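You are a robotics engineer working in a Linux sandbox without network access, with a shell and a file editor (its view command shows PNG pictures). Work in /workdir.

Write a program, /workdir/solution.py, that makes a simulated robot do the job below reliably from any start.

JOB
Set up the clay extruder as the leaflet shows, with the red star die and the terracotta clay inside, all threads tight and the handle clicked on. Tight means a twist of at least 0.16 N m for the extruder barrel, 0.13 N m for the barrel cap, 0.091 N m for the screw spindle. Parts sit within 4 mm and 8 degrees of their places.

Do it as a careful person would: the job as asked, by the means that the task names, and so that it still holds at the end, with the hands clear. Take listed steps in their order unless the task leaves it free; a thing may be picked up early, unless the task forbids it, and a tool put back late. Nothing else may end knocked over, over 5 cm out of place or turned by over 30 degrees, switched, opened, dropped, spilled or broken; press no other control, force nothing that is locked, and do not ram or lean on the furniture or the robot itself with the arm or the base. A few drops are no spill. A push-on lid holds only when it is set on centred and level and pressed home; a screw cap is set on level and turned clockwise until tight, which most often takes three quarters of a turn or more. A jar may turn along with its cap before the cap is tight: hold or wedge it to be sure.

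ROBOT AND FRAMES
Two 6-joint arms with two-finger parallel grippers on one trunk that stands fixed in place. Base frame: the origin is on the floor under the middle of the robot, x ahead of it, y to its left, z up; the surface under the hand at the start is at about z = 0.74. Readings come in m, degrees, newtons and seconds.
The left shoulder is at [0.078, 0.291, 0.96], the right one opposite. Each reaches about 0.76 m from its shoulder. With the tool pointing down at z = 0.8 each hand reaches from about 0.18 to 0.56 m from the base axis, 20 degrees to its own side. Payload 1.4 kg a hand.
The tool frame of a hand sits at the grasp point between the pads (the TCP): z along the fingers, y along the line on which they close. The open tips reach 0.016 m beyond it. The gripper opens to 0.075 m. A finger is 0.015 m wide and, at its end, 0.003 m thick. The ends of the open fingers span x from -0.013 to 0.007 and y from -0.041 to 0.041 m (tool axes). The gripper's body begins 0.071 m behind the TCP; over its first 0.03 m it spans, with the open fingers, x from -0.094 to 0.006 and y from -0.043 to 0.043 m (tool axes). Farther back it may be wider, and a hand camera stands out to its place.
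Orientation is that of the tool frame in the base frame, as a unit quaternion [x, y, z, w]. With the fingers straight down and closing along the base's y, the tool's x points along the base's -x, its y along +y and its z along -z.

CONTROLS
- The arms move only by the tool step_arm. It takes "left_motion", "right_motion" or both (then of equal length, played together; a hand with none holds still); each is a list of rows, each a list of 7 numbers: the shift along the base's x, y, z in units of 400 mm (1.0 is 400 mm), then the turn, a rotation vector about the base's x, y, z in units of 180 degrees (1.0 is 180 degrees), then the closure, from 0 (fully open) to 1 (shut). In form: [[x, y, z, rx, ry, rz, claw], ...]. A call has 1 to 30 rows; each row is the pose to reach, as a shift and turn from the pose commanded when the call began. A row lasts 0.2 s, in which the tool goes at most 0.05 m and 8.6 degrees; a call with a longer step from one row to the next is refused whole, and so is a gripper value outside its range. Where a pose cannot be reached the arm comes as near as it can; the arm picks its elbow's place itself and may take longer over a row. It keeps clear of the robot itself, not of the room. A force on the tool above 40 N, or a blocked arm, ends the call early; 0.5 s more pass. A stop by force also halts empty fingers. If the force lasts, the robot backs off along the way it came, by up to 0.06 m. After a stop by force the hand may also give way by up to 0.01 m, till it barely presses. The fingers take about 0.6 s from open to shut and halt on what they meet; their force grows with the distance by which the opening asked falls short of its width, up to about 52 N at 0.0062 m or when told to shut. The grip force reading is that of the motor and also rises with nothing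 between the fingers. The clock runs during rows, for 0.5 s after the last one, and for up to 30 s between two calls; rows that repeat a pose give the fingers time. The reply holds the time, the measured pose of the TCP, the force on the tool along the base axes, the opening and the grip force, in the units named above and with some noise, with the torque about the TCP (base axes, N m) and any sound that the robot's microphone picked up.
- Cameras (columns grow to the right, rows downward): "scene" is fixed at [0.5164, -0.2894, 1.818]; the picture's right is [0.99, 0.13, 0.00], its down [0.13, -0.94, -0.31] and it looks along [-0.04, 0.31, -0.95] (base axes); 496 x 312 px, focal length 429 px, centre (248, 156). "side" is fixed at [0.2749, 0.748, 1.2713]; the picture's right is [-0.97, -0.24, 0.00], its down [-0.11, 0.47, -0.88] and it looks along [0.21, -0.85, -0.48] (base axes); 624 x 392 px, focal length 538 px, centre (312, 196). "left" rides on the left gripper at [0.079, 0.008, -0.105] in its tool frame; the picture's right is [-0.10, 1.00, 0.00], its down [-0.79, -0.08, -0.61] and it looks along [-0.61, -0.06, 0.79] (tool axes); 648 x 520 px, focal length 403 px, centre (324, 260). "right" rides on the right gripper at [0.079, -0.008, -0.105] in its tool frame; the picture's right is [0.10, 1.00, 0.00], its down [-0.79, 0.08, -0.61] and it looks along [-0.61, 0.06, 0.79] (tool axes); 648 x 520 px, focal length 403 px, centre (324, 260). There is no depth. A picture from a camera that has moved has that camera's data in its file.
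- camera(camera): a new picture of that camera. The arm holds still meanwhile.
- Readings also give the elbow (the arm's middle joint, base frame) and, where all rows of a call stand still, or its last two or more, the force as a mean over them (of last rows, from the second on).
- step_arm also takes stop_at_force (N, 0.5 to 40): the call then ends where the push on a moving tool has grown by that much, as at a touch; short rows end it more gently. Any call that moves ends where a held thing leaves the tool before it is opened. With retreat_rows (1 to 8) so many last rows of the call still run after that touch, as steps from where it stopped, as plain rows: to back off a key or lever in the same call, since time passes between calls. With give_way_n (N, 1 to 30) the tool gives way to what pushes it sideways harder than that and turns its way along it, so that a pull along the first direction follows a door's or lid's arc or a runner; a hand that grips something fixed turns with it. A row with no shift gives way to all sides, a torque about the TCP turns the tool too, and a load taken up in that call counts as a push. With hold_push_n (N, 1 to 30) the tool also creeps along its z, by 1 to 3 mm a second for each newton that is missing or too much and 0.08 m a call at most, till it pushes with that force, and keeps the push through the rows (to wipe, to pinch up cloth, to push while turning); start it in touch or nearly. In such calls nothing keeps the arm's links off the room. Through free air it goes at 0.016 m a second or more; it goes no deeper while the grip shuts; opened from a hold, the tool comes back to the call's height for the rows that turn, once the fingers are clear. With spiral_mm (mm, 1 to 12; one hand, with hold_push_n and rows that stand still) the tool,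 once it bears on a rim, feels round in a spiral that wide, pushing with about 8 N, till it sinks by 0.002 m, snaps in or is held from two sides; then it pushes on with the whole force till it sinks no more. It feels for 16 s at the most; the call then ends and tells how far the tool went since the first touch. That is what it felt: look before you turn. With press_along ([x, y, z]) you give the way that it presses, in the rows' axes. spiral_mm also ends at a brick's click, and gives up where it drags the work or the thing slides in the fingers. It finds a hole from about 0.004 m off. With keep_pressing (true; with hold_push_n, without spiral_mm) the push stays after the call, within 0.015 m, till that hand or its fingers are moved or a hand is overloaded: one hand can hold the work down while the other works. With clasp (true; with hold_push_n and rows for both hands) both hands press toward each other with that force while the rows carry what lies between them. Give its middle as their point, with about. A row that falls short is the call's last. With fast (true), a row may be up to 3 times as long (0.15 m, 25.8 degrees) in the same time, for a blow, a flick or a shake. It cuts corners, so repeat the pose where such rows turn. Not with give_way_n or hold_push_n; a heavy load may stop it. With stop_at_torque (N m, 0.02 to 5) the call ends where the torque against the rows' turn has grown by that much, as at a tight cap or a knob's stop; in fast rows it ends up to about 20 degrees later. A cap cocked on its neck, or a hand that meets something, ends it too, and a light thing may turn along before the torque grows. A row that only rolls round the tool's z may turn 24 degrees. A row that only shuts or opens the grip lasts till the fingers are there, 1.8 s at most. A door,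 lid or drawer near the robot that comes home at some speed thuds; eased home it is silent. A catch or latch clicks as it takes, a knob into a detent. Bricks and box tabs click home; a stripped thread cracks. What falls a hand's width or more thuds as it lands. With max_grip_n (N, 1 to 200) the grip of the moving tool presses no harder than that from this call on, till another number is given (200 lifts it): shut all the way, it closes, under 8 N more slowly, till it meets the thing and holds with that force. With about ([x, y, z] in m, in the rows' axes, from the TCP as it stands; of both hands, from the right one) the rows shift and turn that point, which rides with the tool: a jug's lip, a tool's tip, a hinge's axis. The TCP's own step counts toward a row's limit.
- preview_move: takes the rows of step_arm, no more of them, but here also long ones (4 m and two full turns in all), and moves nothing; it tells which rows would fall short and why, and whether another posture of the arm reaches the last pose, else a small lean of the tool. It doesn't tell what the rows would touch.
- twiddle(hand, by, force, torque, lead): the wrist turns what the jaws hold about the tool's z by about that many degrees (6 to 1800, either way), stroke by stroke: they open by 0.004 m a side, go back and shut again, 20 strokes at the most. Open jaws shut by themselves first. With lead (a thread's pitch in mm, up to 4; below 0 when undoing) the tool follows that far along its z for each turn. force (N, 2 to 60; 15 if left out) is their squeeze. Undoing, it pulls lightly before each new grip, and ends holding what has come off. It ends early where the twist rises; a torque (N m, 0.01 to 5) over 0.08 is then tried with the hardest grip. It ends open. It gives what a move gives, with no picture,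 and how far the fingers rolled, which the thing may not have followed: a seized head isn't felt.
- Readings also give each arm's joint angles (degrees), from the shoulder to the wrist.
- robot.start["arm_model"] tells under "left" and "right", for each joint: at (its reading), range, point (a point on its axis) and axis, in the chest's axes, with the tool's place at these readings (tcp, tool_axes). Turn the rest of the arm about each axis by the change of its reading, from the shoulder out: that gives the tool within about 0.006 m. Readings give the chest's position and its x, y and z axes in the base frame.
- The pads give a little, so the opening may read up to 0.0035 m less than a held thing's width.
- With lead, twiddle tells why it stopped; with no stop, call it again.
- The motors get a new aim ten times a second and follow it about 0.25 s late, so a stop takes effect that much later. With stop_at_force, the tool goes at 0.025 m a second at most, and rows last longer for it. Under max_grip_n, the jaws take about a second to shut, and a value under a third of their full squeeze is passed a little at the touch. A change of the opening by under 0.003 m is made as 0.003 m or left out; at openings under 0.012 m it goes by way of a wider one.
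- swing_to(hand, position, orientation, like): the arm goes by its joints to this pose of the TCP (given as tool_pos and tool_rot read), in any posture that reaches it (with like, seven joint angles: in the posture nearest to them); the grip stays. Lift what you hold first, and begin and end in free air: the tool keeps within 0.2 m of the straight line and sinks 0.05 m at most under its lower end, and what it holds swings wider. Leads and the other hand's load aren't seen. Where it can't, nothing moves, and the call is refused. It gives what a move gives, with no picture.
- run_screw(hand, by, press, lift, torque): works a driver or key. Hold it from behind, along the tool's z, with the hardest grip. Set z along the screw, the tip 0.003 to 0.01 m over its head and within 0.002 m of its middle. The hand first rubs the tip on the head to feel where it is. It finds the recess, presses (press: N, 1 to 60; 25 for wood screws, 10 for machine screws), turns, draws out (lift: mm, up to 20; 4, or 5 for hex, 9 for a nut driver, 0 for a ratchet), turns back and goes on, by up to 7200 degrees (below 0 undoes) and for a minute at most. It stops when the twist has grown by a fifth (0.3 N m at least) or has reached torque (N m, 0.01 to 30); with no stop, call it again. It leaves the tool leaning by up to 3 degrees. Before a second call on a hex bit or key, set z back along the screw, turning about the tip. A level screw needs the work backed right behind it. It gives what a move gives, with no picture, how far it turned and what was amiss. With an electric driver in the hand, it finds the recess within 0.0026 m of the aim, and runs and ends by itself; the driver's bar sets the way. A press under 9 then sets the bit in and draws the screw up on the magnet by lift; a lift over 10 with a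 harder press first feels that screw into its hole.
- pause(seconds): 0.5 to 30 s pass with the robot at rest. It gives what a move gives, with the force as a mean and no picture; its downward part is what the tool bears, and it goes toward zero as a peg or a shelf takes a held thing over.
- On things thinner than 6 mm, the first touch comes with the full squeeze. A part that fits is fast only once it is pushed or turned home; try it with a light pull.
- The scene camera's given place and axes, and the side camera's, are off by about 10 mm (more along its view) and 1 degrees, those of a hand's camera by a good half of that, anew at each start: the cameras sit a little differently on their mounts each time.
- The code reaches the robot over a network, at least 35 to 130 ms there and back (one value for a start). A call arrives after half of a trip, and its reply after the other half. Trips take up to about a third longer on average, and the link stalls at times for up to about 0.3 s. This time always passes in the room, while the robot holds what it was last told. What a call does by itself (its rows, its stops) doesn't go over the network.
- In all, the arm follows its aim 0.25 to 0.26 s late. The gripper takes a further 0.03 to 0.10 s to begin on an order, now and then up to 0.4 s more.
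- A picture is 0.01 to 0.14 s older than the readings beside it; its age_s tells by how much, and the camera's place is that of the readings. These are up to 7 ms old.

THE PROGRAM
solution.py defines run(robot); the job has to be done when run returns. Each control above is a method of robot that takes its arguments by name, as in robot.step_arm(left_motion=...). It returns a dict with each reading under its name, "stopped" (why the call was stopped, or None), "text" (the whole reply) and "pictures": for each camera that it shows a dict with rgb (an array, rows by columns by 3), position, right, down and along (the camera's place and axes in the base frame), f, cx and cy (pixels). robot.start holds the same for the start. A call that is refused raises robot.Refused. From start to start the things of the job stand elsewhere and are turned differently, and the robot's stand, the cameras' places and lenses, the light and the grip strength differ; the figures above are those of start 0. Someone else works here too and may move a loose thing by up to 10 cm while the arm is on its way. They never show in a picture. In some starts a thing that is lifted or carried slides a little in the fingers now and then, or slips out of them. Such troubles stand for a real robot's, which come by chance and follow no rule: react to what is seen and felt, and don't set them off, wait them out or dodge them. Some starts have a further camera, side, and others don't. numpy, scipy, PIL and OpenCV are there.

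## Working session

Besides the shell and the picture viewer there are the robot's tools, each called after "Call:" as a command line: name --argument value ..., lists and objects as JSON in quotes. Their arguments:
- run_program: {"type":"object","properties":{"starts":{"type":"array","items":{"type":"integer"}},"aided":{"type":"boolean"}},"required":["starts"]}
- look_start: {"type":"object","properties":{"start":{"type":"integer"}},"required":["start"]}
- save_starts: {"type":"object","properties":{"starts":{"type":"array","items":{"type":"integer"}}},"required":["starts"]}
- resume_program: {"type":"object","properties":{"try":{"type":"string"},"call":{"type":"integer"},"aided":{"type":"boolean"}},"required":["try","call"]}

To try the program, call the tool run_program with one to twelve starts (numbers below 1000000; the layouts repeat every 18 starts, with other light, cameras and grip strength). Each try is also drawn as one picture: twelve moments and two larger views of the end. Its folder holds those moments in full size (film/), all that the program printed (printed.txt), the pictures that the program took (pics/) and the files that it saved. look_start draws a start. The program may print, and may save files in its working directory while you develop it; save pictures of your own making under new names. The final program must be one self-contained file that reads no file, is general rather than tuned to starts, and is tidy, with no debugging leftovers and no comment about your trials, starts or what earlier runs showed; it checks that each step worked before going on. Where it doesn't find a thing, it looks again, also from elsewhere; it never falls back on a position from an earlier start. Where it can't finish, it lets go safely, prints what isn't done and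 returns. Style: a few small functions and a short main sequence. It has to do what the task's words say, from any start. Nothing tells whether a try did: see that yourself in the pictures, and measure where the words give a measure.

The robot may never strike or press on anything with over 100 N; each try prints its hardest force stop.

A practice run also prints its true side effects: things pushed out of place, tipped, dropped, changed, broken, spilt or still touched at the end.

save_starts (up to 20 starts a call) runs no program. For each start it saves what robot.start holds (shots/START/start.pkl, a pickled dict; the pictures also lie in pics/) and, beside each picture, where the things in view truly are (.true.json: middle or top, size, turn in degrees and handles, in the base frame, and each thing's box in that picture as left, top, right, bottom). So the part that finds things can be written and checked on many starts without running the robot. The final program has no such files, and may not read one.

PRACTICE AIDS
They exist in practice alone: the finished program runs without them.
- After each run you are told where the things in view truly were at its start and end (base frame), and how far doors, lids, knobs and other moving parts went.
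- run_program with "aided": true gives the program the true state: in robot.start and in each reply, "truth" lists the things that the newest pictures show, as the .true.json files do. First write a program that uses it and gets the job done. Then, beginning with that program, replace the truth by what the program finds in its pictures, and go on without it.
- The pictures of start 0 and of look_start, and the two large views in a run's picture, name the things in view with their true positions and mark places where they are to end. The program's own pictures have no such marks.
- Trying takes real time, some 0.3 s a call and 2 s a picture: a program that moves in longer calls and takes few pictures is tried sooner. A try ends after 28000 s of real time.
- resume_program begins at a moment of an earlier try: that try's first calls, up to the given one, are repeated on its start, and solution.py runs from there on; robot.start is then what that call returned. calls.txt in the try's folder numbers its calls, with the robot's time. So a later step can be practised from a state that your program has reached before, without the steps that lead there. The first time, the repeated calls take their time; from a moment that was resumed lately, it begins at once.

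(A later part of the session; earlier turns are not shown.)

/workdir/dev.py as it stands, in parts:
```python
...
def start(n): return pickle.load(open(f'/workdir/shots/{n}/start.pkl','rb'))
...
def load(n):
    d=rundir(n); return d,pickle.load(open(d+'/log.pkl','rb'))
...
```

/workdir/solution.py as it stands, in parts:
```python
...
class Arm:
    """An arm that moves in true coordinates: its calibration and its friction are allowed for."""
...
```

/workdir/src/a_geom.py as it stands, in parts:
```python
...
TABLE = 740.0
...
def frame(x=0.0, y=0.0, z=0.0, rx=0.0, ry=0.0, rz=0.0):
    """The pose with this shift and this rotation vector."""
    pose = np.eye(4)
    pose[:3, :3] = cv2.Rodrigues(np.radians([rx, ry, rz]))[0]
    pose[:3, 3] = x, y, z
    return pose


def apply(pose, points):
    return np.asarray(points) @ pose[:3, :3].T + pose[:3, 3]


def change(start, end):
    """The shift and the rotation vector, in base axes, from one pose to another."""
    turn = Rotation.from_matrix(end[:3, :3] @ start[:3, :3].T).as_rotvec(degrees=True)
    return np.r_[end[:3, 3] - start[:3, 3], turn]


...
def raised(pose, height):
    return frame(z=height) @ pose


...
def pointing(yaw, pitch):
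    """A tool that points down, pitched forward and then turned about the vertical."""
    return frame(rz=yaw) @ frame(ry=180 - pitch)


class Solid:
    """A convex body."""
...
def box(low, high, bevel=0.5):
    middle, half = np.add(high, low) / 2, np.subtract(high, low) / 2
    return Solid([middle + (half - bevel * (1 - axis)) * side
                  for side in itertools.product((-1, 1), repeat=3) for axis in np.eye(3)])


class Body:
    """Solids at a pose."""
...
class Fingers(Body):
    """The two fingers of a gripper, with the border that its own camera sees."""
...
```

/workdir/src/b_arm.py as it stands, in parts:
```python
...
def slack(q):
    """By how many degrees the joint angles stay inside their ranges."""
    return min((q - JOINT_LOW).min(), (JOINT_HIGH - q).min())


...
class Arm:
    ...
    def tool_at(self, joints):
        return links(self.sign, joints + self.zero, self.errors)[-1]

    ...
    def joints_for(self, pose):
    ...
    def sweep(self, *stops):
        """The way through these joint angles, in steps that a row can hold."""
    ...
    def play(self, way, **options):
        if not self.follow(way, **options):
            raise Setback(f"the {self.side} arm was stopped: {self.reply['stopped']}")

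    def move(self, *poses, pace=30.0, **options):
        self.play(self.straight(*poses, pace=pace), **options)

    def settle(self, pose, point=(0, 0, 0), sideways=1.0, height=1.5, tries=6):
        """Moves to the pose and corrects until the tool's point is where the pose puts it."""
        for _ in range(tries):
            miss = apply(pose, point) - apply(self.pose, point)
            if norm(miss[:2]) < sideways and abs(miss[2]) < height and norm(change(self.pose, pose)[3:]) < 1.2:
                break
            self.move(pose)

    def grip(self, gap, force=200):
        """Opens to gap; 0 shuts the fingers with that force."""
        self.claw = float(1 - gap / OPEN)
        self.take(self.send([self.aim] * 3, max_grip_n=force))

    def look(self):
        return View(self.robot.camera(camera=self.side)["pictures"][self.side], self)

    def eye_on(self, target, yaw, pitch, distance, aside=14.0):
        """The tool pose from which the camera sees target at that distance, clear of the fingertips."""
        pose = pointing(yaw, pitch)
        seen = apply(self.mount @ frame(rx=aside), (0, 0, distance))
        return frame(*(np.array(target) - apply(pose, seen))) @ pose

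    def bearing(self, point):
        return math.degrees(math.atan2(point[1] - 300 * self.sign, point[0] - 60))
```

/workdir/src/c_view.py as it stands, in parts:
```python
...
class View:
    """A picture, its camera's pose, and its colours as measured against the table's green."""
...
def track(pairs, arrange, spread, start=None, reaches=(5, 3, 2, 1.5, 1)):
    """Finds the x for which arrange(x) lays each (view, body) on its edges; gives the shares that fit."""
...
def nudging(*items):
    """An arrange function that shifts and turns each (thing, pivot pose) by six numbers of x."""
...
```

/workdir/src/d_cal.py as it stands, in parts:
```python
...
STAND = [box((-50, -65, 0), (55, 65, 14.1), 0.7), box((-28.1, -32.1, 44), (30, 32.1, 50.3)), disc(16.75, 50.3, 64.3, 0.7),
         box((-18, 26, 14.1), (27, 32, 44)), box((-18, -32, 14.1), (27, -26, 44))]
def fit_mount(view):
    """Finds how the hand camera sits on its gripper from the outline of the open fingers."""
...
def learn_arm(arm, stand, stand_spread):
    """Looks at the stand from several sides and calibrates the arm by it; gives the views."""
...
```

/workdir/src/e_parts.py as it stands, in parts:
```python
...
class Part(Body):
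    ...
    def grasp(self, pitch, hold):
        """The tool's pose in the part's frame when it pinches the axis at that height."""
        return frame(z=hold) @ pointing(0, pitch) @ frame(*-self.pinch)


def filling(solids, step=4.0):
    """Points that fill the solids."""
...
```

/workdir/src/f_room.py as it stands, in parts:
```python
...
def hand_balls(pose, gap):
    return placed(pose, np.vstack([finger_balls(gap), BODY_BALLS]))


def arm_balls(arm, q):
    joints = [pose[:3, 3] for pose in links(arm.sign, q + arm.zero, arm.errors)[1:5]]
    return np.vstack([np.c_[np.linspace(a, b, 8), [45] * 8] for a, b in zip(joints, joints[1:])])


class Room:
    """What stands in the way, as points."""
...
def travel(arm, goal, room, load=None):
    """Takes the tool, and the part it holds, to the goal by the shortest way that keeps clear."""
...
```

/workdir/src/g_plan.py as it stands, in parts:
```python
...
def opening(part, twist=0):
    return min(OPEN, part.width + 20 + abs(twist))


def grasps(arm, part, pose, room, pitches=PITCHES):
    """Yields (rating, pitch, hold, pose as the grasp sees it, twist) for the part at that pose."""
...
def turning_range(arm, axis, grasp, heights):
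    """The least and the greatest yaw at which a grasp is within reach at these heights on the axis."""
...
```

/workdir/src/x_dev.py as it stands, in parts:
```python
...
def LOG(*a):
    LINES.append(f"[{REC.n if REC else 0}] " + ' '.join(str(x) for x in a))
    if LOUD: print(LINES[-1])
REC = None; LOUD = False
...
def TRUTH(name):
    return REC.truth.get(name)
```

```bash
cd /workdir; cat src/c_view.py src/d_cal.py src/e_parts.py
```

```text
# ---------------------------------------------------------------- pictures and outline fitting

class View:
    """A picture, its camera's pose, and its colours as measured against the table's green."""

    def __init__(self, picture, arm=None):
        self.focus, self.centre = picture["f"], np.array([picture["cx"], picture["cy"]]) - 0.5
        self.pose, self.arm, self.screens = camera_pose(picture), arm, []
        rgb = cv2.GaussianBlur(picture["rgb"].astype(np.float32), (0, 0), 0.7)
        self.rgb = picture["rgb"]
        self.size = np.array(rgb.shape[1::-1])
        red, green, blue = np.log(rgb + 12).transpose(2, 0, 1)
        cool, warm = green - red, green - blue
        table = (cool > 0.12) & (cool < 0.45) & (warm > 0.05) & (warm < 0.45)
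        self.cool, self.warm, self.light = (c - np.median(c[table]) for c in (cool, warm, (red + green + blue) / 3))
        self.off_green = np.clip(np.hypot(self.cool, self.warm) / 0.2, 0, 1)
        self.shades = rgb @ np.float32([[1 / 3, -2, 0], [1 / 3, 2, 2], [1 / 3, 0, -2]])
        if arm:
            self.joints = angles(arm.sign, self.pose @ inv(arm.drawn_mount)) + arm.lash
            self.own_fingers = Fingers(None, arm.gap)
            self.screens.append(self.own_fingers)
            self.locate()

    def locate(self):
        """Places a hand camera by its arm's present calibration."""
        self.own_fingers.pose = self.arm.tool_at(self.joints)
        self.pose = self.own_fingers.pose @ self.arm.mount

    def pixels(self, points, pose=np.eye(4)):
        seen = apply(inv(self.pose) @ pose, points)
        return seen[..., :2] / np.maximum(seen[..., 2:], 1) * self.focus + self.centre

    def shows(self, pixels, border=4):
        return ((pixels > border) & (pixels < self.size - 1 - border)).all(-1)

    def outline(self, body, spacing=3.0):
        """The points of the body that lie on its visible outline, and their normals in the picture."""
        marks = body.contour(self, spacing)
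        marks = marks[self.shows(self.pixels(marks[:, :3], body.pose))]
        for screen in self.screens:
            if screen is not body:
                eye = apply(inv(screen.pose), self.pose[:3, 3])
                for solid in screen.solids:
                    marks = marks[~solid.hides(eye, apply(inv(screen.pose) @ body.pose, marks[:, :3]), 1.2)]
        return marks[:, :3], marks[:, 3:]

    def edges(self, body, reach):
        """For each outline point the nearest edge across it: (points, normals, pixels, weights)."""
        points, normals = self.outline(body)
        pixels = self.pixels(points, body.pose)
        if not len(points):
            return points, normals, pixels, np.zeros(0)
        steps = np.arange(-2 * reach - 1, 2 * reach + 1.01, 0.5)
        across = pixels[:, None] + steps[:, None] * normals[:, None]
        along = (normals[:, ::-1] * [1, -1])[:, None]
        profile = sum(sample(self.shades, across + k * along) for k in (-1, 0, 1)) / 3
        slope = norm(profile[:, 2:] - profile[:, :-2], axis=2) / (profile[..., 0].mean(1, keepdims=True) + 50)
        peaks = (slope[:, 1:-1] >= slope[:, :-2]) & (slope[:, 1:-1] > slope[:, 2:])
        inside, outside = (sample(self.off_green, across[:, 2:-2] + k * normals[:, None]) for k in (-2, 3))
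        merit = np.minimum(slope[:, 1:-1], 0.08) * peaks * np.exp(-0.5 * (steps[2:-2] / reach) ** 2)
        merit *= 0.15 + np.maximum(inside - outside, 0)
        best = merit.argmax(1)
        before, top, after = (slope[np.arange(len(best)), best + k] for k in range(3))
        offsets = steps[best + 2] + 0.25 * (before - after) / np.minimum(before - 2 * top + after, -1e-6) * merit.any(1)
        return points, normals, pixels + offsets[:, None] * normals, np.clip((top - 0.015) / 0.05, 0, 1) * merit.any(1)

    def misses(self, body, edges):
        points, normals, pixels, _ = edges
        return ((self.pixels(points, body.pose) - pixels) * normals).sum(1)

    def slide(self, body, reach):
        """The picture shift that best lays the body's outline on the border of the green, and its merit."""
        points, normals = self.outline(body, 6)
        if len(points) < 5:
            return np.zeros(2), 0.0
        shifts = np.mgrid[-reach:reach + 1:2, -reach:reach + 1:2].reshape(2, -1).T
        pixels = self.pixels(points, body.pose) + shifts[:, None]
        soft = cv2.GaussianBlur(self.off_green, (0, 0), 1.5)
        merit = (sample(soft, pixels - 3 * normals) - sample(soft, pixels + 3 * normals)).mean(1)
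        return shifts[merit.argmax()], merit.max()


def sample(image, pixels):
    return cv2.remap(image, pixels.astype(np.float32), None, cv2.INTER_LINEAR, borderMode=cv2.BORDER_REPLICATE)


def solve(misses, x, spread, scale, rounds=2):
    """Robust least squares for x, which is expected to be 0 give or take spread."""
    for _ in range(rounds):
        now = misses(x)
        slopes = np.array([(misses(x + step * 1e-3) - now) * 1e3 for step in np.diag(spread)])
        weighted = slopes / (1 + (now / scale) ** 2)
        x = x - spread * np.linalg.solve(weighted @ slopes.T + np.eye(len(x)), weighted @ now + x / spread)
    return x


def track(pairs, arrange, spread, start=None, reaches=(5, 3, 2, 1.5, 1)):
    """Finds the x for which arrange(x) lays each (view, body) on its edges; gives the shares that fit."""
    spread = np.maximum(spread, 1e-4)
    x = np.zeros(len(spread)) if start is None else np.array(start, float)
    for reach in reaches:
        arrange(x)
        edges = [view.edges(body, reach) for view, body in pairs]

        def misses(x):
            arrange(x)
            return np.concatenate([view.misses(body, e) * e[3] for (view, body), e in zip(pairs, edges)])
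        x = solve(misses, x, spread, reach / 2)
    arrange(x)
    return [((abs(view.misses(body, e)) < 1) & (e[3] > 0.2)).sum() / max(len(e[3]), 15)
            for (view, body), e in zip(pairs, edges)]


def nudging(*items):
    """An arrange function that shifts and turns each (thing, pivot pose) by six numbers of x."""
    before = [inv(pivot) @ thing.pose for thing, pivot in items]

    def arrange(x):
        for (thing, pivot), local, step in zip(items, before, np.reshape(x, (-1, 6))):
            thing.pose = pivot @ frame(*step) @ local
    return arrange


# ---------------------------------------------------------------- calibration

STAND = [box((-50, -65, 0), (55, 65, 14.1), 0.7), box((-28.1, -32.1, 44), (30, 32.1, 50.3)), disc(16.75, 50.3, 64.3, 0.7),
         box((-18, 26, 14.1), (27, 32, 44)), box((-18, -32, 14.1), (27, -26, 44))]


def fit_mount(view):
    """Finds how the hand camera sits on its gripper from the outline of the open fingers."""
    arm = view.arm

    def arrange(x):
        arm.mount = arm.drawn_mount @ frame(*x)
        view.locate()
    guesses = []
    for depth in range(-21, 22, 3):
        arrange([0, 0, depth])
        shift, merit = view.slide(view.own_fingers, 54)
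        guesses.append((merit, [*(-shift / view.focus * (135 - depth)), depth, 0, 0, 0]))
    return track([(view, view.own_fingers)], arrange, [5, 5, 6, 0.3, 0.3, 0.4], max(guesses)[1])[0] > 0.75


def fit_camera(view, stand, reach):
    """Corrects the view's pose by the outline of the stand; gives the share of the outline that fits."""
    start, results = view.pose, []
    for depth, turn in itertools.product((0, -12, 12), (0, -4, 4)):
        view.pose = stand.pose @ frame(rz=turn) @ inv(stand.pose) @ start @ frame(z=depth)
        shift, merit = view.slide(stand, reach)
        results.append((merit, view.pose @ frame(0, 0, 0, *np.degrees([shift[1], -shift[0], 0]) / view.focus)))
    view.pose = max(results, key=lambda result: result[0])[1]
    return track([(view, stand)], nudging((view, stand.pose)), [8, 8, 8, 2, 2, 2], reaches=(6, 4, 3, 2, 1.5, 1, 1))[0]


def calibrate(arm, views, stand, stand_spread):
    """Fits the arm's joint zeros, link errors and camera mount to views whose poses the stand has given."""
    sights = [inv(view.pose) @ stand.pose for view in views]
    mount, place = arm.mount, stand.pose

    def misses(x):
        arm.zero, arm.errors, arm.mount = x[:6], x[6:24].reshape(6, 3), frame(*x[24:30]) @ mount
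        stand.pose = place @ frame(x[30], x[31], rz=x[32])
        return np.concatenate([change(stand.pose, arm.tool_at(view.joints) @ arm.mount @ sight) / np.repeat([0.4, 0.12], 3)
                               for view, sight in zip(views, sights)])
    spread = np.array([0.8, 0.8, 0.8, 2.5, 2.5, 2.5] + [3] * 18 + [0.7] * 3 + [0.3] * 3 + list(stand_spread))
    x = solve(misses, solve(misses, np.zeros(33), spread, 100), spread, 3, 3)
    return np.sqrt((misses(x).reshape(-1, 6)[:, :3] ** 2).mean()) * 0.4


def spread_out(candidates, count):
    """That many of the joint postures, as unlike each other as can be, in an order with short ways."""
    chosen = candidates[:1]
    while len(chosen) < min(count, len(candidates)):
        chosen.append(max(candidates, key=lambda q: min(norm(q - other) for other in chosen)))
    order = [chosen.pop(0)]
    while chosen:
        order.append(chosen.pop(int(np.argmin([norm(q - order[-1]) for q in chosen]))))
    return order


def learn_arm(arm, stand, stand_spread):
    """Looks at the stand from several sides and calibrates the arm by it; gives the views."""
    middle = apply(stand.pose, (0, 0, 25))
    poses = [arm.eye_on(middle, arm.bearing(middle) + yaw, pitch, distance)
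             for yaw in (0, -25, 25, -50, 50) for pitch in (10, -8, 25, 38) for distance in (300, 240, 380)]
    postures = [arm.joints_for(pose) for pose in poses if pose[2, 3] > TABLE + 135]
    views, mount = [], arm.mount
    for q in spread_out([q for q in postures if slack(q) > 8], 9):
        arm.play(arm.sweep(q), rest=3)
        view = arm.look()
        share = fit_camera(view, stand, 30 if views else 70)
        LOG(arm.side, 'stand view', round(share, 2))
        if share > 0.72:
            views.append(view)
            sights = [inv(stand.pose) @ view.pose for view in views]
            arm.mount = mount
            error = calibrate(arm, views, stand, stand_spread)
            for view, sight in zip(views, sights):
                view.pose = stand.pose @ sight
    if len(views) < 4 or error > 1.5:
        raise Setback(f"the {arm.side} arm could not be calibrated")
    LOG(arm.side, 'calibrated', len(views), round(error, 2), arm.zero, stand.pose[:3, 3])
    return views


# ---------------------------------------------------------------- parts

class Part(Body):
    """A part. Its frame has the origin in the middle of its lower end, and z upward as it is built in."""

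    def __init__(self, name, solids, tilts, width, force, pinch, holds, entry, seat):
        super().__init__(solids)
        self.name, self.width, self.force, self.entry, self.seat = name, width, force, entry, seat
        self.pinch, self.holds = np.array(pinch, float), holds
        corners = np.vstack([solid.corners for solid in solids])
        self.height = corners[:, 2].max()
        self.round = np.ptp(corners[:, 0]) < 1.2 * np.ptp(corners[:, 1])
        self.rests = [frame(ry=tilt) @ frame(z=-self.height / 2) for tilt in tilts]
        self.rests = [raised(rest, TABLE - apply(rest, corners)[:, 2].min()) for rest in self.rests]
        self.points = filling(solids)
        self.held = None

    @property
    def middle(self):
        return apply(self.pose, (0, 0, self.height / 2))

    def grasp(self, pitch, hold):
        """The tool's pose in the part's frame when it pinches the axis at that height."""
        return frame(z=hold) @ pointing(0, pitch) @ frame(*-self.pinch)


def filling(solids, step=4.0):
    """Points that fill the solids."""
    found = []
    for solid in solids:
        low, high = solid.corners.min(0), solid.corners.max(0)
        axes = [np.linspace(a + 0.5, b - 0.5, math.ceil((b - a) / step) + 1) for a, b in zip(low, high)]
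        grid = np.stack(np.meshgrid(*axes), -1).reshape(-1, 3)
        found.append(grid[(grid @ solid.planes[:, :3].T + solid.planes[:, 3]).max(1) < 1])
    return np.vstack(found)


def kit():
    """The parts in the leaflet's order; entry and seat are heights of the lower end over the table."""
    return [
        Part("die", [disc(12.8, 0, 13, 0.6)], [0], 25.6, 20, (2, 0, 12), [9.5], 64.3, 61.3),
        Part("barrel", [disc(21.3, 0, 22.3), disc(15, 22.3, 95, 1.4)], [95], 30, 40, (0, 0, 6), [56], 74.5, 52),
        Part("clay", [disc(10, 0, 49.5, 1.5)], [0], 20, 5, (1, 0, 10), [38], 147, 74),
        Part("piston", [disc(10.7, 0, 22, 1.2)], [0], 21.4, 20, (2, 0, 12), [16.5], 147, 124),
        Part("cap", [disc(19.4, 0, 22)], [0], 38.8, 30, (1, 0, 11), [11], 147, 138),
        Part("spindle", [disc(3.5, 0, 51.5, 0.8), disc(13.1, 51.5, 67), disc(3.5, 67, 79, 0.8)], [90], 26, 40,
             (0, 0, 9), [59], 160, 135),
        Part("handle", [disc(11.5, 0, 12), box((-42, -11, 12), (42, 11, 24), 2.3)], [0], 22, 40, (1, 0, 10), [17], 214, 202),
    ]
```

```bash
cd /workdir; cat src/f_room.py src/g_plan.py src/x_dev.py dev.py e1.py build.py
```

```text
# ---------------------------------------------------------------- clearance and ways

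def finger_balls(gap):
    """Rows of (x, y, z, radius) that cover the fingers, in the tool frame."""
    balls = []
    for z, thick in ((13, 3), (7, 4), (0, 5.5), (-9, 7), (-20, 11), (-35, 19), (-52, 28)):
        radius = thick / 2 + 0.5
        for x in np.linspace(7 - radius, 0.88 * z - 19 + radius, 3 if z > 5 else 5):
            balls += [(x, side * (gap + thick) / 2, z, radius) for side in (1, -1)]
    return np.array(balls)


BODY_BALLS = np.array([(x, y, -84, 15) for x in (-8, -32, -56, -80) for y in (-36, -12, 12, 36)]
                      + [(-44, 0, z, 33) for z in (-115, -140, -170, -200)]
                      + [(x, 0, -115, 9) for x in (0, 15, 30, 45, 60)] + [(82, y, -110, 17) for y in (-8, 8)])


def placed(pose, balls):
    return np.c_[apply(pose, balls[:, :3]), balls[:, 3]]


def hand_balls(pose, gap):
    return placed(pose, np.vstack([finger_balls(gap), BODY_BALLS]))


def arm_balls(arm, q):
    joints = [pose[:3, 3] for pose in links(arm.sign, q + arm.zero, arm.errors)[1:5]]
    return np.vstack([np.c_[np.linspace(a, b, 8), [45] * 8] for a, b in zip(joints, joints[1:])])


class Room:
    """What stands in the way, as points."""

    def __init__(self, clouds):
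        self.tree = cKDTree(np.vstack(clouds))

    def clearance(self, balls, enough=40.0):
        gaps = self.tree.query(balls[:, :3], distance_upper_bound=enough + balls[:, 3].max())[0] - balls[:, 3]
        return min(gaps.min(), enough)


def travel(arm, goal, room, load=None):
    """Takes the tool, and the part it holds, to the goal by the shortest way that keeps clear."""
    cargo = np.zeros((0, 4)) if load is None else np.c_[apply(load.held, load.points[::5]), [3] * len(load.points[::5])]
    carried = np.vstack([finger_balls(arm.gap), BODY_BALLS, cargo])

    def clearance(q):
        balls = placed(arm.tool_at(q), carried)
        return min(room.clearance(np.vstack([balls, arm_balls(arm, q)])), (balls[:, 2] - balls[:, 3]).min() - TABLE)

    def detours(pose):
        back = frame(rz=arm.bearing(pose[:3, 3]))[:3, 0]
        stops = [arm.joints_for(frame(*(-pull * back + (0, 0, lift))) @ pose)
                 for lift, pull in ((50, 0), (50, 70), (110, 30), (100, 130), (180, 90))]
        return [()] + [(q,) for q in stops if slack(q) > 1]
    end = arm.joints_for(goal)
    if slack(end) < 0:
        raise Setback(f"the {arm.side} arm cannot reach that far")
    routes = [(*out, *middle, *into, end) for out in detours(arm.pose) for into in detours(goal)
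              for middle in ((), (arm.home,))]
    routes.sort(key=lambda route: norm(np.diff([arm.joints, *route], axis=0), axis=1).sum() + 5 * len(route))
    wanted = min(25, clearance(arm.joints) - 2, clearance(end) - 2)
    legs = {}

    def leg(a, b):
        key = (*a, *b)
        if key not in legs:
            legs[key] = min(clearance(q) for q in np.linspace(a, b, 3 + int(norm(b - a) / 3)))
        return legs[key]
    best = max(routes, key=lambda route: min(wanted, *(leg(a, b) for a, b in zip((arm.joints,) + route, route)))) \
        if leg(arm.joints, end) < wanted else (end,)
    arm.play(arm.sweep(*best), rest=2)


# ---------------------------------------------------------------- choosing grasps

PITCHES = [-120, -105, -90, -75, -60, -45, -30, -15, 0, 15, 25, 30, 35, 40, 45, 50, 60, 65, 75, 90, 105, 120, 135]
RISE = 45.0   # a part is approached from this far above


def rating(arm, pose, gap, room):
    """How good a tool pose at the table is: above 0 it can be used, and 1 is ample."""
    if pose[2, 2] > -0.6:
        return -1.0
    balls = hand_balls(pose, gap)
    low = balls[:, 2] - balls[:, 3] - TABLE
    marks = [(low.min() - 2) * 5, (low[-len(BODY_BALLS):].min() - 4) / 12]
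    if min(marks) > 0:
        marks += [(min(slack(arm.joints_for(raised(pose, up))) for up in (0, RISE)) - 1) / 10]
    if min(marks) > 0:
        marks += [(min(room.clearance(balls + (0, 0, up, 0)) for up in (0, 15, 30)) - 2) / 12]
    return min(1.0, *marks)


def opening(part, twist=0):
    return min(OPEN, part.width + 20 + abs(twist))


def grasps(arm, part, pose, room, pitches=PITCHES):
    """Yields (rating, pitch, hold, pose as the grasp sees it, twist) for the part at that pose."""
    upright = abs(pose[2, 2]) > 0.7
    for spin in range(0, 360, 10 if upright else 15) if part.round else (0, 180):
        for twist in (0,) if part.round and upright else (0, -20, 20, -35, 35):
            middle = apply(pose, (0, 0, part.holds[0]))
            turned = frame(*middle, rz=twist) @ frame(*-middle) @ pose @ frame(rz=spin)
            for pitch, hold in itertools.product(pitches, part.holds):
                tool = turned @ part.grasp(pitch, hold)
                mark = rating(arm, tool, opening(part, twist), room)
                if mark > 0:
                    yield mark * (1 - abs(twist) / 50) * (1 - abs(tool[2, 1])), pitch, hold, turned, twist


def turning_range(arm, axis, grasp, heights):
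    """The least and the greatest yaw at which a grasp is within reach at these heights on the axis."""
    ahead = round(arm.bearing(axis[:3, 3]))
    yaws = [yaw for yaw in range(ahead - 55, ahead + 56, 5)
            if all(slack(arm.joints_for(raised(axis, z) @ frame(rz=yaw) @ grasp)) > 5 for z in heights)]
    return (yaws[0], yaws[-1]) if yaws else (0, 0)


# dev harness
import pickle, traceback, time
np.set_printoptions(precision=2, suppress=True, linewidth=200)
LINES = []
def LOG(*a):
    LINES.append(f"[{REC.n if REC else 0}] " + ' '.join(str(x) for x in a))
    if LOUD: print(LINES[-1])
REC = None; LOUD = False
class Rec:
    def __init__(s, robot):
        s.r = robot; s.start = robot.start; s.Refused = robot.Refused; s.log = [('start', {}, s.strip(robot.start))]; s.n = 0
        s.truth = {t['name']: t for t in robot.start.get('truth') or []}
    def strip(s, r):
        r = dict(r)
        if r.get('pictures'): r['pictures'] = {k: {a: b for a, b in p.items() if a != 'rgb'} for k, p in r['pictures'].items()}
        return r
    def __getattr__(s, name):
        def call(**k):
            s.n += 1
            try: r = getattr(s.r, name)(**k)
            except s.Refused as e:
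                s.log.append((name, k, dict(refused=str(e)))); raise
            s.log.append((name, k, s.strip(r))); s.truth.update({t['name']: t for t in r.get('truth') or []}); return r
        return call
def run(robot):
    global REC
    REC = Rec(robot)
    try: main(REC)
    except Exception: print(traceback.format_exc()[-700:]); LOG(traceback.format_exc())
    finally:
        if type(robot).__name__ != 'Replay':
            pickle.dump(REC.log, open('log.pkl', 'wb')); open('lines.txt', 'w').write('\n'.join(LINES) + '\n')
def TRUTH(name):
    return REC.truth.get(name)
"""dev loader: execs the source modules into this namespace"""
import glob,pickle,sys,os
for _f in sorted(glob.glob('/workdir/src/[a-w]_*.py')): exec(compile(open(_f).read(),_f,'exec'))
from zoom import zoom
from mont import mont
np.set_printoptions(precision=2,suppress=True,linewidth=200)
class Fake:
    def __init__(s,start): s.start=start
def start(n): return pickle.load(open(f'/workdir/shots/{n}/start.pkl','rb'))
def overlay(v,bodies,k=3,pad=25,reach=1):
    pts=[];allp=[]
    for b in bodies:
        e=v.edges(b,reach); u=v.pixels(e[0],b.pose); ok=(abs(v.misses(b,e))<1)&(e[3]>.2)
        pts+=[(u[ok],(255,255,0)),(u[~ok],(255,0,0))]; allp.append(u)
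    u=np.vstack(allp)
    if not len(u): u=np.array([[200,200],[300,300.]])
    return zoom(v.rgb,(*(u.min(0)-pad),*(u.max(0)+pad)),k,pts,flip=v.arm is not None)
exec(compile(open('/workdir/src/x_dev.py').read(),'x_dev','exec')); LOUD=True
from PIL import Image
def rundir(n): return sorted(glob.glob(f'/workdir/runs/{n}*'))[-1] if not os.path.isdir(str(n)) else n
def load(n):
    d=rundir(n); return d,pickle.load(open(d+'/log.pkl','rb'))
def picture(d,log,i,cam=None):
    P=log[i][2]['pictures']; cam=cam or list(P)[0]
    if i==0: f=f'{d}/pics/000_{cam}.png'
    else:
        F=sorted((f for f in glob.glob(d+'/pics/*.png') if int(os.path.basename(f).split('_')[0])>0),key=lambda f:int(os.path.basename(f).split('_')[0]))
        f=F[sum(1 for l in log[1:i] if l[2].get('pictures'))]; assert f.endswith(cam+'.png')
    return dict(P[cam],rgb=np.array(Image.open(f).convert('RGB')))
class Done(BaseException): pass
class Replay:
    replay=True
    class Refused(Exception): pass
    def __init__(s,n,until=10**9):
        s.d,s.log=load(n); s.i=0; s.until=until; s.start=s.get(0)
    def get(s,i):
        r=dict(s.log[i][2])
        if 'refused' in r: raise s.Refused(r['refused'])
        if r.get('pictures'): r['pictures']={c:picture(s.d,s.log,i,c) for c in r['pictures']}
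        return r
    def __getattr__(s,name):
        def call(**k):
            s.i+=1
            if s.i>=len(s.log) or s.i>s.until: raise Done('end')
            if s.log[s.i][0]!=name: raise Done(f'diverged at {s.i}: {name} vs {s.log[s.i][0]}')
            return s.get(s.i)
        return call
def centre(name): return np.array(TRUTH(name)['centre'])*1000
def setup(robot):
    L,R=Arm(robot,'left'),Arm(robot,'right')
    c=centre('extruder stand'); stand=Body(STAND,frame(c[0]-2.5,c[1],TABLE))
    for a in (L,R):
        assert fit_mount(View(robot.start['pictures'][a.side],a))
        a.home=a.joints_for(frame(270,400*a.sign,980)@pointing(10*a.sign,0))
    R.play(R.sweep(R.home))
    learn_arm(L,stand,[.01,.01,.01]); L.play(L.sweep(L.home))
    learn_arm(R,stand,[.01,.01,.01]); R.play(R.sweep(R.home))
    return L,R,stand
def main(robot):
    L,R,stand=setup(robot)
    for name in ('star die','terracotta clay roll','brass piston','extruder barrel','barrel cap','screw spindle','tee handle'):
        c=centre(name); a=L if c[1]>0 else R
        P=[a.eye_on(c,a.bearing(c)+yaw,pitch,d,12) for yaw,pitch,d in ((0,0,210),(-40,15,215),(40,15,215),(0,35,250),(-25,30,260),(25,30,260))]
        for p in P:
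            q=a.joints_for(p)
            if slack(q)>4 and p[2,3]>TABLE+95:
                a.play(a.sweep(q),rest=3); v=a.look(); LOG('closeup',name,REC.n)
        a.play(a.sweep(a.home))
    rng=np.random.default_rng(0)
    for k in range(8):
        T=raised(stand.pose,rng.uniform(110,190))@frame(*rng.uniform(-10,10,2))@pointing(L.bearing(stand.pose[:3,3])+rng.uniform(-30,30),35)
        L.play(L.sweep(L.joints_for(raised(T,25)))); E=[]
        for i in range(7):
            L.move(T); E.append(change(T,L.pose)[:3].round(1).tolist())
        LOG('settle',E)
import glob,sys
src=''.join(open(f).read() for f in sorted(glob.glob('/workdir/src/[a-w]_*.py')))+open('/workdir/src/x_dev.py').read()
for f in sys.argv[1:]: src+='\n'+open(f).read()
compile(src,'solution.py','exec'); open('/workdir/solution.py','w').write(src)
```

```bash
cd /workdir; cat zoom.py mont.py; ls shots/8 shots/8/pics; python3 -c "
import json
for t in json.load(open('shots/8/pics/000_scene.true.json')): print(t)
" | cut -c1-300; ls runs/008_start6 runs/008_start6/film | head -40
```

```text
import numpy as np, cv2, pickle
from PIL import Image
def zoom(rgb, box, k, pts=None, flip=True, grid=False, lines=None):
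    x0,y0,x1,y1=[int(v) for v in box]
    pad=200; im=cv2.copyMakeBorder(np.ascontiguousarray(rgb),pad,pad,pad,pad,cv2.BORDER_CONSTANT)
    im=cv2.resize(im[y0+pad:y1+pad,x0+pad:x1+pad],None,fx=k,fy=k,interpolation=cv2.INTER_CUBIC)
    for P,col in (pts or []):
        for u,v in P:
            if np.isfinite(u) and np.isfinite(v) and abs(u)<5000 and abs(v)<5000:
                cv2.circle(im,(int(round((u-x0+.5)*k-.5)),int(round((v-y0+.5)*k-.5))),1,col,-1)
    if flip: im=np.ascontiguousarray(im[::-1,::-1])
    if grid:
        H,W=im.shape[:2]
        for u in range((x0//20+1)*20,x1,20):
            X=int((u-x0+.5)*k); X=W-1-X if flip else X
            cv2.line(im,(X,0),(X,8),(255,255,0)); cv2.putText(im,str(u),(X-10,20),0,0.35,(255,255,0))
        for v in range((y0//20+1)*20,y1,20):
            Y=int((v-y0+.5)*k); Y=H-1-Y if flip else Y
            cv2.line(im,(0,Y),(8,Y),(255,255,0)); cv2.putText(im,str(v),(10,Y+4),0,0.35,(255,255,0))
    return im
import sys, numpy as np
from PIL import Image, ImageDraw
def mont(files, out, cols, scale=1.0, crop=None, labels=None):
    ims=[Image.open(f).convert('RGB') if isinstance(f,str) else Image.fromarray(f) for f in files]
    if crop: ims=[i.crop(crop) for i in ims]
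    ims=[i.resize((int(i.width*scale),int(i.height*scale)),Image.LANCZOS) for i in ims]
    w=max(i.width for i in ims);h=max(i.height for i in ims)
    rows=(len(ims)+cols-1)//cols
    M=Image.new('RGB',(w*cols,h*rows))
    d=ImageDraw.Draw(M)
    for k,i in enumerate(ims):
        M.paste(i,((k%cols)*w,(k//cols)*h))
        lab = labels[k] if labels else (files[k][-30:] if isinstance(files[k],str) else str(k))
        d.text(((k%cols)*w+3,(k//cols)*h+3),lab,fill=(255,255,0))
    M.save(out)
shots/8:
pics
start.pkl

shots/8/pics:
000_left.json
000_left.png
000_left.true.json
000_right.json
000_right.png
000_right.true.json
000_scene.json
000_scene.png
000_scene.true.json
000_side.json
000_side.png
000_side.true.json
time_s
things
runs/008_start6:
calls.txt
film
film.png
lines.txt
log.pkl
pics
printed.txt
solution.py

runs/008_start6/film:
00_0s.png
01_22s.png
02_47s.png
03_69s.png
04_91s.png
05_112s.png
06_132s.png
07_159s.png
08_186s.png
09_224s.png
10_263s.png
11_297s.png
```

View /workdir/start0/pics/000_side.png

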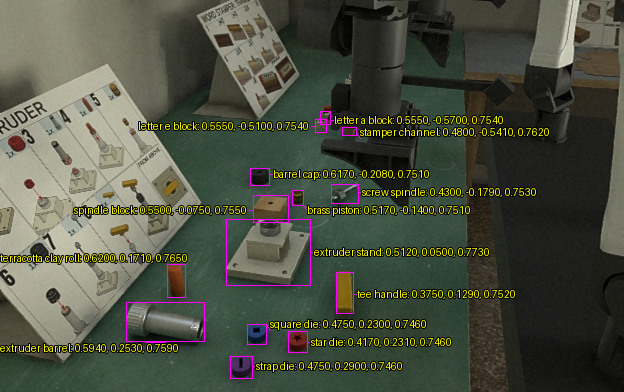

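```bash
cd /workdir; python3 -c "
import json
for t in json.load(open('shots/8/pics/000_scene.true.json'))['things']: print(t)
" | cut -c1-260
cat > t_lay.py <<'E'
import json
N=['extruder stand','star die','extruder barrel','terracotta clay roll','brass piston','barrel cap','screw spindle','tee handle']
for s in range(18):
    T={t['name']:t for t in json.load(open(f'shots/{s}/pics/000_scene.true.json'))['things']}
    print(s,' | '.join((f"{T[n]['centre'][0]*1000:.0f},{T[n]['centre'][1]*1000:.0f}"+(f"/{T[n].get('yaw_deg',T[n].get('yaw',0)):.0f}" if n in (N[2],N[6],N[7]) else '')) if n in T else '-' for n in N))
E
python3 t_lay.py; ls v pics | head -80
```

```text
{'name': 'star die', 'centre': [0.629, 0.277, 0.746], 'size': [0.026, 0.025, 0.013], 'yaw': -128.0, 'tilt': 0, 'foot_top_z': [0.74, 0.753], 'box': [296, 145, 306, 156]}
{'name': 'terracotta clay roll', 'centre': [0.346, 0.474, 0.765], 'size': [0.02, 0.02, 0.05], 'yaw': 73.0, 'tilt': 0, 'foot_top_z': [0.74, 0.79], 'box': [170, 121, 179, 136]}
{'name': 'brass piston', 'centre': [0.476, 0.454, 0.751], 'size': [0.022, 0.021, 0.022], 'yaw': -164.0, 'tilt': 0, 'foot_top_z': [0.74, 0.762], 'box': [218, 114, 226, 124]}
{'name': 'extruder barrel', 'centre': [0.286, 0.316, 0.759], 'size': [0.043, 0.043, 0.095], 'yaw': -114.0, 'tilt': 95, 'foot_top_z': [0.733, 0.785], 'box': [167, 167, 184, 207]}
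{'name': 'barrel cap', 'centre': [0.448, 0.073, 0.751], 'size': [0.039, 0.039, 0.022], 'yaw': 119.0, 'tilt': 0, 'foot_top_z': [0.74, 0.762], 'box': [267, 238, 284, 256]}
{'name': 'screw spindle', 'centre': [0.588, 0.167, 0.753], 'size': [0.027, 0.027, 0.079], 'yaw': -178.0, 'tilt': 90, 'foot_top_z': [0.74, 0.767], 'box': [294, 181, 322, 198]}
{'name': 'tee handle', 'centre': [0.615, 0.101, 0.752], 'size': [0.084, 0.023, 0.024], 'yaw': 150.0, 'tilt': 0, 'foot_top_z': [0.74, 0.764], 'box': [313, 202, 348, 215]}
{'name': 'stamper channel', 'centre': [0.43, -0.291, 0.762], 'size': [0.154, 0.033, 0.044], 'yaw': -86.0, 'tilt': 0, 'foot_top_z': [0.74, 0.784]}
{'name': 'stamper cradle', 'centre': [0.445, -0.5, 0.755], 'size': [0.164, 0.072, 0.03], 'yaw': -90.0, 'tilt': 0, 'foot_top_z': [0.74, 0.77]}
{'name': 'letter a block', 'centre': [0.505, -0.32, 0.754], 'size': [0.02, 0.024, 0.028], 'yaw': 86.0, 'tilt': 0, 'foot_top_z': [0.74, 0.768]}
{'name': 'letter e block', 'centre': [0.505, -0.26, 0.754], 'size': [0.02, 0.024, 0.028], 'yaw': -90.0, 'tilt': 0, 'foot_top_z': [0.74, 0.769]}
{'name': 'square die', 'centre': [0.425, 0.48, 0.746], 'size': [0.026, 0.025, 0.013], 'yaw': -70.0, 'tilt': 0, 'foot_top_z': [0.74, 0.753], 'box': [197, 114, 206, 124]}
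{'name': 'extruder stand', 'centre': [0.462, 0.3, 0.773], 'size': [0.13, 0.105, 0.066], 'yaw': -90.0, 'tilt': 0, 'foot_top_z': [0.74, 0.806], 'box': [213, 139, 270, 197]}
{'name': 'strap die', 'centre': [0.425, 0.54, 0.746], 'size': [0.026, 0.025, 0.013], 'yaw': -70.0, 'tilt': 0, 'foot_top_z': [0.74, 0.753]}
{'name': 'spindle block', 'centre': [0.5, 0.175, 0.755], 'size': [0.05, 0.05, 0.03], 'yaw': -90.0, 'tilt': 0, 'foot_top_z': [0.74, 0.77], 'box': [262, 187, 289, 216]}
0 512,50 | 417,231 | 594,253/-176 | 620,171 | 517,-140 | 617,-208 | 430,-179/-119 | 375,129/101
1 562,50 | 502,-171 | 481,344/159 | 679,133 | 582,215 | 516,-96 | 680,-121/-149 | 450,37/65
2 512,250 | 484,381 | 629,367/42 | 382,273 | 721,172 | 679,-62 | 447,151/173 | 447,38/-56
3 512,150 | 448,16 | 366,218/157 | 639,371 | 668,-69 | 593,-54 | 544,302/62 | 395,-67/-132
4 512,50 | 400,62 | 555,219/63 | 634,176 | 469,174 | 373,-211 | 609,-45/-29 | 497,-151/-179
5 462,300 | 582,206 | 414,429/157 | 345,219 | 400,113 | 373,-5 | 337,98/85 | 635,-3/-29
6 512,100 | 412,103 | 476,205/-35 | 619,-51 | 664,12 | 345,164 | 569,246/72 | 440,-108/-50
7 - | 506,229 | 307,204/22 | 693,74 | 418,-65 | 491,-119 | 681,159/-31 | 658,-81/18
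8 462,300 | 629,277 | 286,316/-114 | 346,474 | 476,454 | 448,73 | 588,167/-178 | 615,101/150
9 562,100 | 456,-44 | 633,314/-30 | 459,288 | 540,-111 | 438,68 | 687,167/103 | 387,-87/127
10 512,150 | 484,40 | 600,449/24 | 658,133 | 288,4 | 654,-4 | 333,104/77 | 403,-116/160
11 512,150 | 355,317 | 595,278/-57 | 559,391 | 383,-7 | 478,40 | 375,184/3 | 494,-176/-37
12 512,150 | 568,277 | 616,379/115 | 341,234 | 417,134 | 425,25 | 639,141/87 | 603,-76/-60
13 512,150 | 365,55 | 368,225/77 | 602,138 | 440,257 | 606,-95 | 488,-52/-87 | 701,127/-66
14 512,150 | 371,181 | 606,425/-74 | 559,253 | 653,-34 | 336,75 | 464,-177/-142 | 417,82/-70
15 512,250 | 544,413 | 358,285/96 | 604,492 | 610,170 | 403,88 | 375,380/23 | 669,-73/-117
16 512,50 | 347,157 | 460,372/37 | 548,186 | 620,-165 | 686,-133 | 359,-2/-130 | 293,-118/33
17 512,100 | 393,163 | 623,299/3 | 325,252 | 390,-22 | 340,108 | 662,97/-25 | 441,-144/157
pics:

v:
a.png
b.png
c.png
```

```bash
cd /workdir; python3 -c "
import json
for s in (0,6,13):
  for t in json.load(open(f'shots/{s}/pics/000_scene.true.json'))['things']:
    if 'leaflet' in t['name'] or 'stamp' in t['name'] or 'card' in t['name']: print(s,t)
" | cut -c1-260; cat runs/008_start6/lines.txt | tail -12 | cut -c1-250; head -30 runs/008_start6/calls.txt | cut -c1-200
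```

```text
0 {'name': 'stamper channel', 'centre': [0.48, -0.541, 0.762], 'size': [0.154, 0.033, 0.044], 'yaw': -86.0, 'tilt': 0, 'foot_top_z': [0.74, 0.784]}
0 {'name': 'stamper cradle', 'centre': [0.495, -0.75, 0.755], 'size': [0.164, 0.072, 0.03], 'yaw': -90.0, 'tilt': 0, 'foot_top_z': [0.74, 0.77]}
13 {'name': 'stamper channel', 'centre': [0.48, -0.441, 0.762], 'size': [0.154, 0.033, 0.044], 'yaw': -86.0, 'tilt': 0, 'foot_top_z': [0.74, 0.784]}
13 {'name': 'stamper cradle', 'centre': [0.495, -0.65, 0.755], 'size': [0.164, 0.072, 0.03], 'yaw': -90.0, 'tilt': 0, 'foot_top_z': [0.74, 0.77]}
[98] closeup screw spindle 98
[100] closeup screw spindle 100
[103] closeup tee handle 103
[105] closeup tee handle 105
[114] settle [[3.0, 3.8, 1.9], [3.6, 2.4, 0.4], [1.0, 3.0, -0.9], [2.2, -0.4, 1.5], [3.3, -1.0, 1.8], [1.0, 0.3, 0.6], [0.5, -1.1, 0.9]]
[122] settle [[0.3, -0.8, -3.9], [1.5, -0.9, -4.1], [-0.8, -0.6, -4.8], [-0.6, 1.3, -4.7], [-0.7, 0.3, -4.3], [0.6, -0.1, -3.5], [0.5, 0.9, -2.5]]
[130] settle [[1.0, -0.8, 1.4], [1.4, -0.5, -0.2], [0.5, 0.1, -0.4], [-0.7, -1.2, 0.1], [-0.3, -0.6, 0.0], [0.1, -0.4, 1.0], [1.3, -0.9, 1.5]]
[138] settle [[-0.8, -0.1, -9.6], [-0.5, -0.4, -10.8], [-0.9, 0.6, -6.8], [-1.0, 0.5, -2.8], [-1.0, 0.1, -2.4], [-0.9, 0.2, -2.2], [-0.9, 0.2, -2.0]]
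[146] settle [[0.2, -0.4, -0.4], [-0.9, -1.3, 0.3], [-1.0, -1.0, 0.1], [-0.5, 0.1, -0.0], [-1.0, -1.4, -0.0], [-0.6, -0.1, -0.6], [-0.9, -0.8, -0.5]]
[154] settle [[-0.3, 1.9, -1.4], [1.9, -1.3, 0.8], [1.0, -2.0, 1.2], [0.7, -0.8, 0.9], [1.5, 0.4, 0.7], [0.2, -0.2, -1.4], [0.1, -0.0, -0.6]]
[162] settle [[-3.4, 0.8, -3.5], [1.6, -0.2, -2.0], [-0.0, 0.8, -2.5], [-0.3, 0.2, -2.0], [-0.5, -0.5, -2.0], [0.8, -0.6, -0.2], [1.1, -0.1, 0.8]]
[170] settle [[2.3, -1.8, 4.2], [-1.0, -0.6, -0.6], [-1.3, 1.1, -1.5], [-2.2, 1.0, -1.7], [0.6, -0.9, 0.9], [1.3, 0.1, 1.0], [1.3, 0.2, 0.9]]
1 4.1 s step_arm
2 8.3 s step_arm
3 8.4 s camera
4 12.1 s step_arm
5 12.2 s camera
6 15.1 s step_arm
7 15.3 s camera
8 18.7 s step_arm
9 18.8 s camera
10 22.2 s step_arm
11 22.3 s camera
12 25.9 s step_arm
13 26.0 s camera
14 32.2 s step_arm
15 32.3 s camera
16 36.7 s step_arm
17 36.9 s camera
18 41.3 s step_arm
19 41.5 s camera
20 46.9 s step_arm
21 51.6 s step_arm
22 51.8 s camera
23 55.0 s step_arm
24 55.2 s camera
25 58.3 s step_arm
26 58.5 s camera
27 61.6 s step_arm
28 61.7 s camera
29 65.1 s step_arm
30 65.2 s camera
```

```bash
cd /workdir; cat > src/h_cell.py <<'E'
# ---------------------------------------------------------------- the work cell

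class Cell:
    """The arms, the stand with what is built on it, the loose parts and the things to keep clear of."""

    def __init__(self, robot):
        self.robot, self.left, self.right = robot, Arm(robot, "left"), Arm(robot, "right")
        self.tower, self.parts, self.built = Body(STAND), kit(), []
        self.clutter, self.top = np.zeros((0, 3)), 64.3

    def room(self, arm, without=None):
        """Everything that the arm must not touch."""
        other = self.right if arm is self.left else self.left
        balls = np.vstack([hand_balls(other.pose, other.gap), arm_balls(other, other.joints)])
        shell = np.vstack([balls[:, :3] + balls[:, 3:] * side for side in np.vstack([np.eye(3), -np.eye(3)])])
        loose = [apply(part.pose, part.points) for part in self.parts if part is not without and part.pose is not None]
        return Room([self.clutter, shell, apply(self.tower.pose, filling(STAND, 6)), *loose])

    def add(self, part, height):
        """Counts the part as built in, with its lower end at that height over the table."""
        part.pose, part.held = raised(self.tower.pose, height), None
        self.tower.solids += [Solid(solid.corners + (0, 0, height)) for solid in part.solids]
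        self.top = max(self.top, height + part.height)
        self.built.append(part)


E
cat > e2.py <<'E'
NAMES=dict(die='star die',barrel='extruder barrel',clay='terracotta clay roll',piston='brass piston',cap='barrel cap',spindle='screw spindle',handle='tee handle')
def centre(name): return np.array(TRUTH(name)['centre'])*1000
def true_pose(part):
    t=TRUTH(NAMES[part.name])
    tilt={'barrel':frame(ry=95),'spindle':frame(ry=-90)}.get(part.name,np.eye(4)) if t['tilt']>45 else np.eye(4)
    return frame(*centre(t['name']))@frame(rz=t['yaw'])@tilt@frame(z=-part.height/2)
def setup(robot):
    cell=Cell(robot); L,R=cell.left,cell.right
    c=centre('extruder stand'); cell.tower.pose=frame(c[0]-2.5,c[1],TABLE)
    for a in (L,R):
        assert fit_mount(View(robot.start['pictures'][a.side],a))
        a.home=a.joints_for(frame(270,400*a.sign,980)@pointing(10*a.sign,0))
    R.play(R.sweep(R.home))
    learn_arm(L,cell.tower,[.01,.01,.01]); L.play(L.sweep(L.home))
    learn_arm(R,cell.tower,[.01,.01,.01]); R.play(R.sweep(R.home))
    for p in cell.parts: p.pose=true_pose(p)
    cl=[]
    for n,t in REC.truth.items():
        if n not in NAMES.values() and n!='extruder stand':
            h=np.array(t['size'])*500
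            LOG('clutter',t)
            if 'leaflet' not in n: cl.append(apply(frame(*centre(n),rz=t['yaw']),filling([box(-h,h)],6)))
    cell.clutter=np.vstack(cl)
    return cell
def tlog(part,tag=''):
    t=TRUTH(NAMES[part.name]); LOG(tag,'TRUTH',part.name,np.array(t['centre'])*1000,t['yaw'],t['tilt'],'model',part.middle)
def scene(cell,part,tag=''):
    cell.robot.camera(camera='scene'); tlog(part,tag)
def pick(cell,arm,part,choice):
    mark,pitch,hold,turned,twist=choice
    LOG('pick',part.name,arm.side,round(mark,2),pitch,hold,twist)
    offset=inv(part.pose)@turned@part.grasp(pitch,hold)
    arm.grip(opening(part,twist))
    travel(arm,raised(part.pose@offset,RISE),cell.room(arm))
    view=arm.look(); p0=part.pose
    share=track([(view,part)],nudging((part,frame(*part.middle))),[5,5,2,.01,.01,5],reaches=(8,5,3,2,1.5,1))
    LOG('pregrasp fit',share,change(p0,part.pose))
    goal=part.pose@offset
    arm.move(raised(goal,14)); LOG('miss',change(raised(goal,14),arm.pose))
    arm.move(goal); LOG('miss',change(goal,arm.pose))
    arm.settle(goal); LOG('miss',change(goal,arm.pose))
    arm.grip(0,part.force); LOG('gap',arm.gap,arm.reply[arm.side+'_gripper_force'],change(goal,arm.pose))
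    held=inv(arm.pose)@part.pose
    nominal=inv(part.grasp(pitch,hold))
    LOG('held vs nominal',change(inv(offset),held))
    part.held=nominal.copy(); d=change(inv(offset),held); part.held[[0,2],3]+=d[[0,2]]
    arm.move(raised(goal,RISE))
    view=arm.look(); part.pose=arm.pose@part.held; p0=part.held
    pivot=arm.pose@frame(*part.pinch)
    share=track([(view,part)],nudging((part,pivot)),[2,.7,2,1,4,1],reaches=(8,5,3,2,1.5,1))
    part.held=inv(arm.pose)@part.pose
    LOG('held fit',share,change(p0,part.held),'gap',arm.gap); tlog(part)
def watch(cell,height):
    L,R=cell.left,cell.right
    target=apply(cell.tower.pose,(0,0,height)); best=[]
    for yaw,pitch,dist in itertools.product((0,15,30),(0,10,20,30),(260,300,350)):
        pose=R.eye_on(target,R.bearing(target)+yaw,pitch,dist); q=R.joints_for(pose)
        if slack(q)>5 and pose[2,3]>TABLE+90:
            sight=target-(pose@R.mount)[:3,3]
            apart=math.degrees(math.atan2(sight[1],sight[0]))-L.bearing(target)
            best.append((-abs(apart-85)/20-abs(pitch-10)/10-dist/100,pose))
    travel(R,max(best,key=lambda b:b[0])[1],cell.room(R))
def gauge(cell,part):
    L=cell.left; own,other=L.look(),cell.right.look()
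    hand=Fingers(L.pose,L.gap); other.screens.append(hand)
    pose,watcher,held=L.pose,other.pose,part.held; top=raised(cell.tower.pose,cell.top); pinch=frame(*part.pinch)
    for v in (own,other): v.screens+=[part,cell.tower]
    def arrange(x):
        hand.pose=own.own_fingers.pose=pose@frame(*x[:6]); own.pose=hand.pose@L.mount
        part.pose=hand.pose@pinch@frame(*x[6:12])@inv(pinch)@held
        other.pose=top@frame(*x[12:])@inv(top)@watcher
    share=track([(v,b) for v in (own,other) for b in (part,cell.tower)],arrange,[1.2]*3+[.3]*3+[2,.7,2,1,4,1]+[2]*3+[.3]*3,reaches=(6,4,3,2,1.5,1))
    part.held=inv(L.pose)@part.pose
    LOG('gauge',np.round(share,2),'held change',change(held,part.held),'hand',change(pose,hand.pose),'part rel',change(cell.tower.pose,part.pose)[:3],'tilt',part.pose[:2,2]*57.3); tlog(part)
    return own,other
def choose(cell,part):
    L=cell.left; room=cell.room(L,part); axis=cell.tower.pose; out=[]
    for c in grasps(L,part,part.pose,room,[p for p in PITCHES if 25<=p<=135]):
        lo,hi=turning_range(L,axis,part.grasp(c[1],c[2]),(part.seat,part.entry+25))
        if hi-lo>=(60 if part.name in('barrel','cap','spindle') else 5): out.append((c[0]*min(1,(hi-lo+10)/100)-c[1]/1000,c))
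    LOG('choices',len(out))
    return max(out,key=lambda o:o[0])[1]
def over(cell,part,height,yaw):
    """tool pose with the held part upright on the axis"""
    ahead=part.held[:3,:3].T@(0,1,0)
    spin=math.degrees(math.atan2(-ahead[0],ahead[1]))
    return raised(cell.tower.pose,height)@frame(rz=yaw-spin)@inv(part.held)
def rd(arm,tag=''):
    r=arm.reply; LOG(tag,'F',r[arm.side+'_force'],'M',r[arm.side+'_moment'],'gap',round(arm.gap,1),r['stopped'],{k:v for k,v in r.items() if not k.startswith(('left','right','chest')) and k not in('t','text','pictures','truth','stopped')})
def rel(cell,part):
    p=cell.left.pose@part.held; return np.r_[change(cell.tower.pose,p)[:3],p[:2,2]*57.3,math.degrees(math.atan2(-cell.left.pose[0,1],cell.left.pose[1,1]))].round(1)
def present(cell,part,yaw):
    L=cell.left
    travel(L,over(cell,part,part.entry+22,yaw),cell.room(L,part),part); part.pose=L.pose@part.held
    watch(cell,part.entry+10)
    gauge(cell,part)
    L.move(over(cell,part,part.entry+8,yaw)); LOG('rel',rel(cell,part))
    L.settle(over(cell,part,part.entry+6,yaw),part.held[:3,3],height=3); LOG('rel',rel(cell,part))
    gauge(cell,part)
def release(cell,part):
    L=cell.left; L.grip(opening(part)); L.move(L.pose@frame(z=-20),raised(L.pose@frame(z=-40),10))
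def main(robot):
    cell=setup(robot); L,R=cell.left,cell.right
    die,barrel=cell.parts[:2]
    c=choose(cell,die); pick(cell,L,die,c)
    lo,hi=turning_range(L,cell.tower.pose,die.grasp(c[1],c[2]),(die.seat,die.entry+25)); yaw=(lo+hi)/2
    present(cell,die,yaw)
    for h in (die.seat+1,die.seat-3,die.seat-7):
        L.move(over(cell,die,h,yaw),pace=4); LOG('rel',h,rel(cell,die)); rd(L)
    gauge(cell,die); release(cell,die); L.look(); R.look(); tlog(die)
    cell.add(die,die.seat)
    travel(R,R.tool_at(R.home),cell.room(R))
    c=choose(cell,barrel); pick(cell,L,barrel,c); part=barrel
    lo,hi=turning_range(L,cell.tower.pose,part.grasp(c[1],c[2]),(part.seat,part.entry+25)); LOG('range',lo,hi); hi=min(hi,(lo+hi)/2+35)
    present(cell,part,hi)
    for h in (68,62,58,54,50,46):
        L.move(over(cell,part,h,hi),pace=4); LOG('rel',h,rel(cell,part)); rd(L)
        if rel(cell,part)[2]>h+5: break
    gauge(cell,part)
    LOG('END')
E
python3 build.py e2.py && echo ok
```

```text
ok
```

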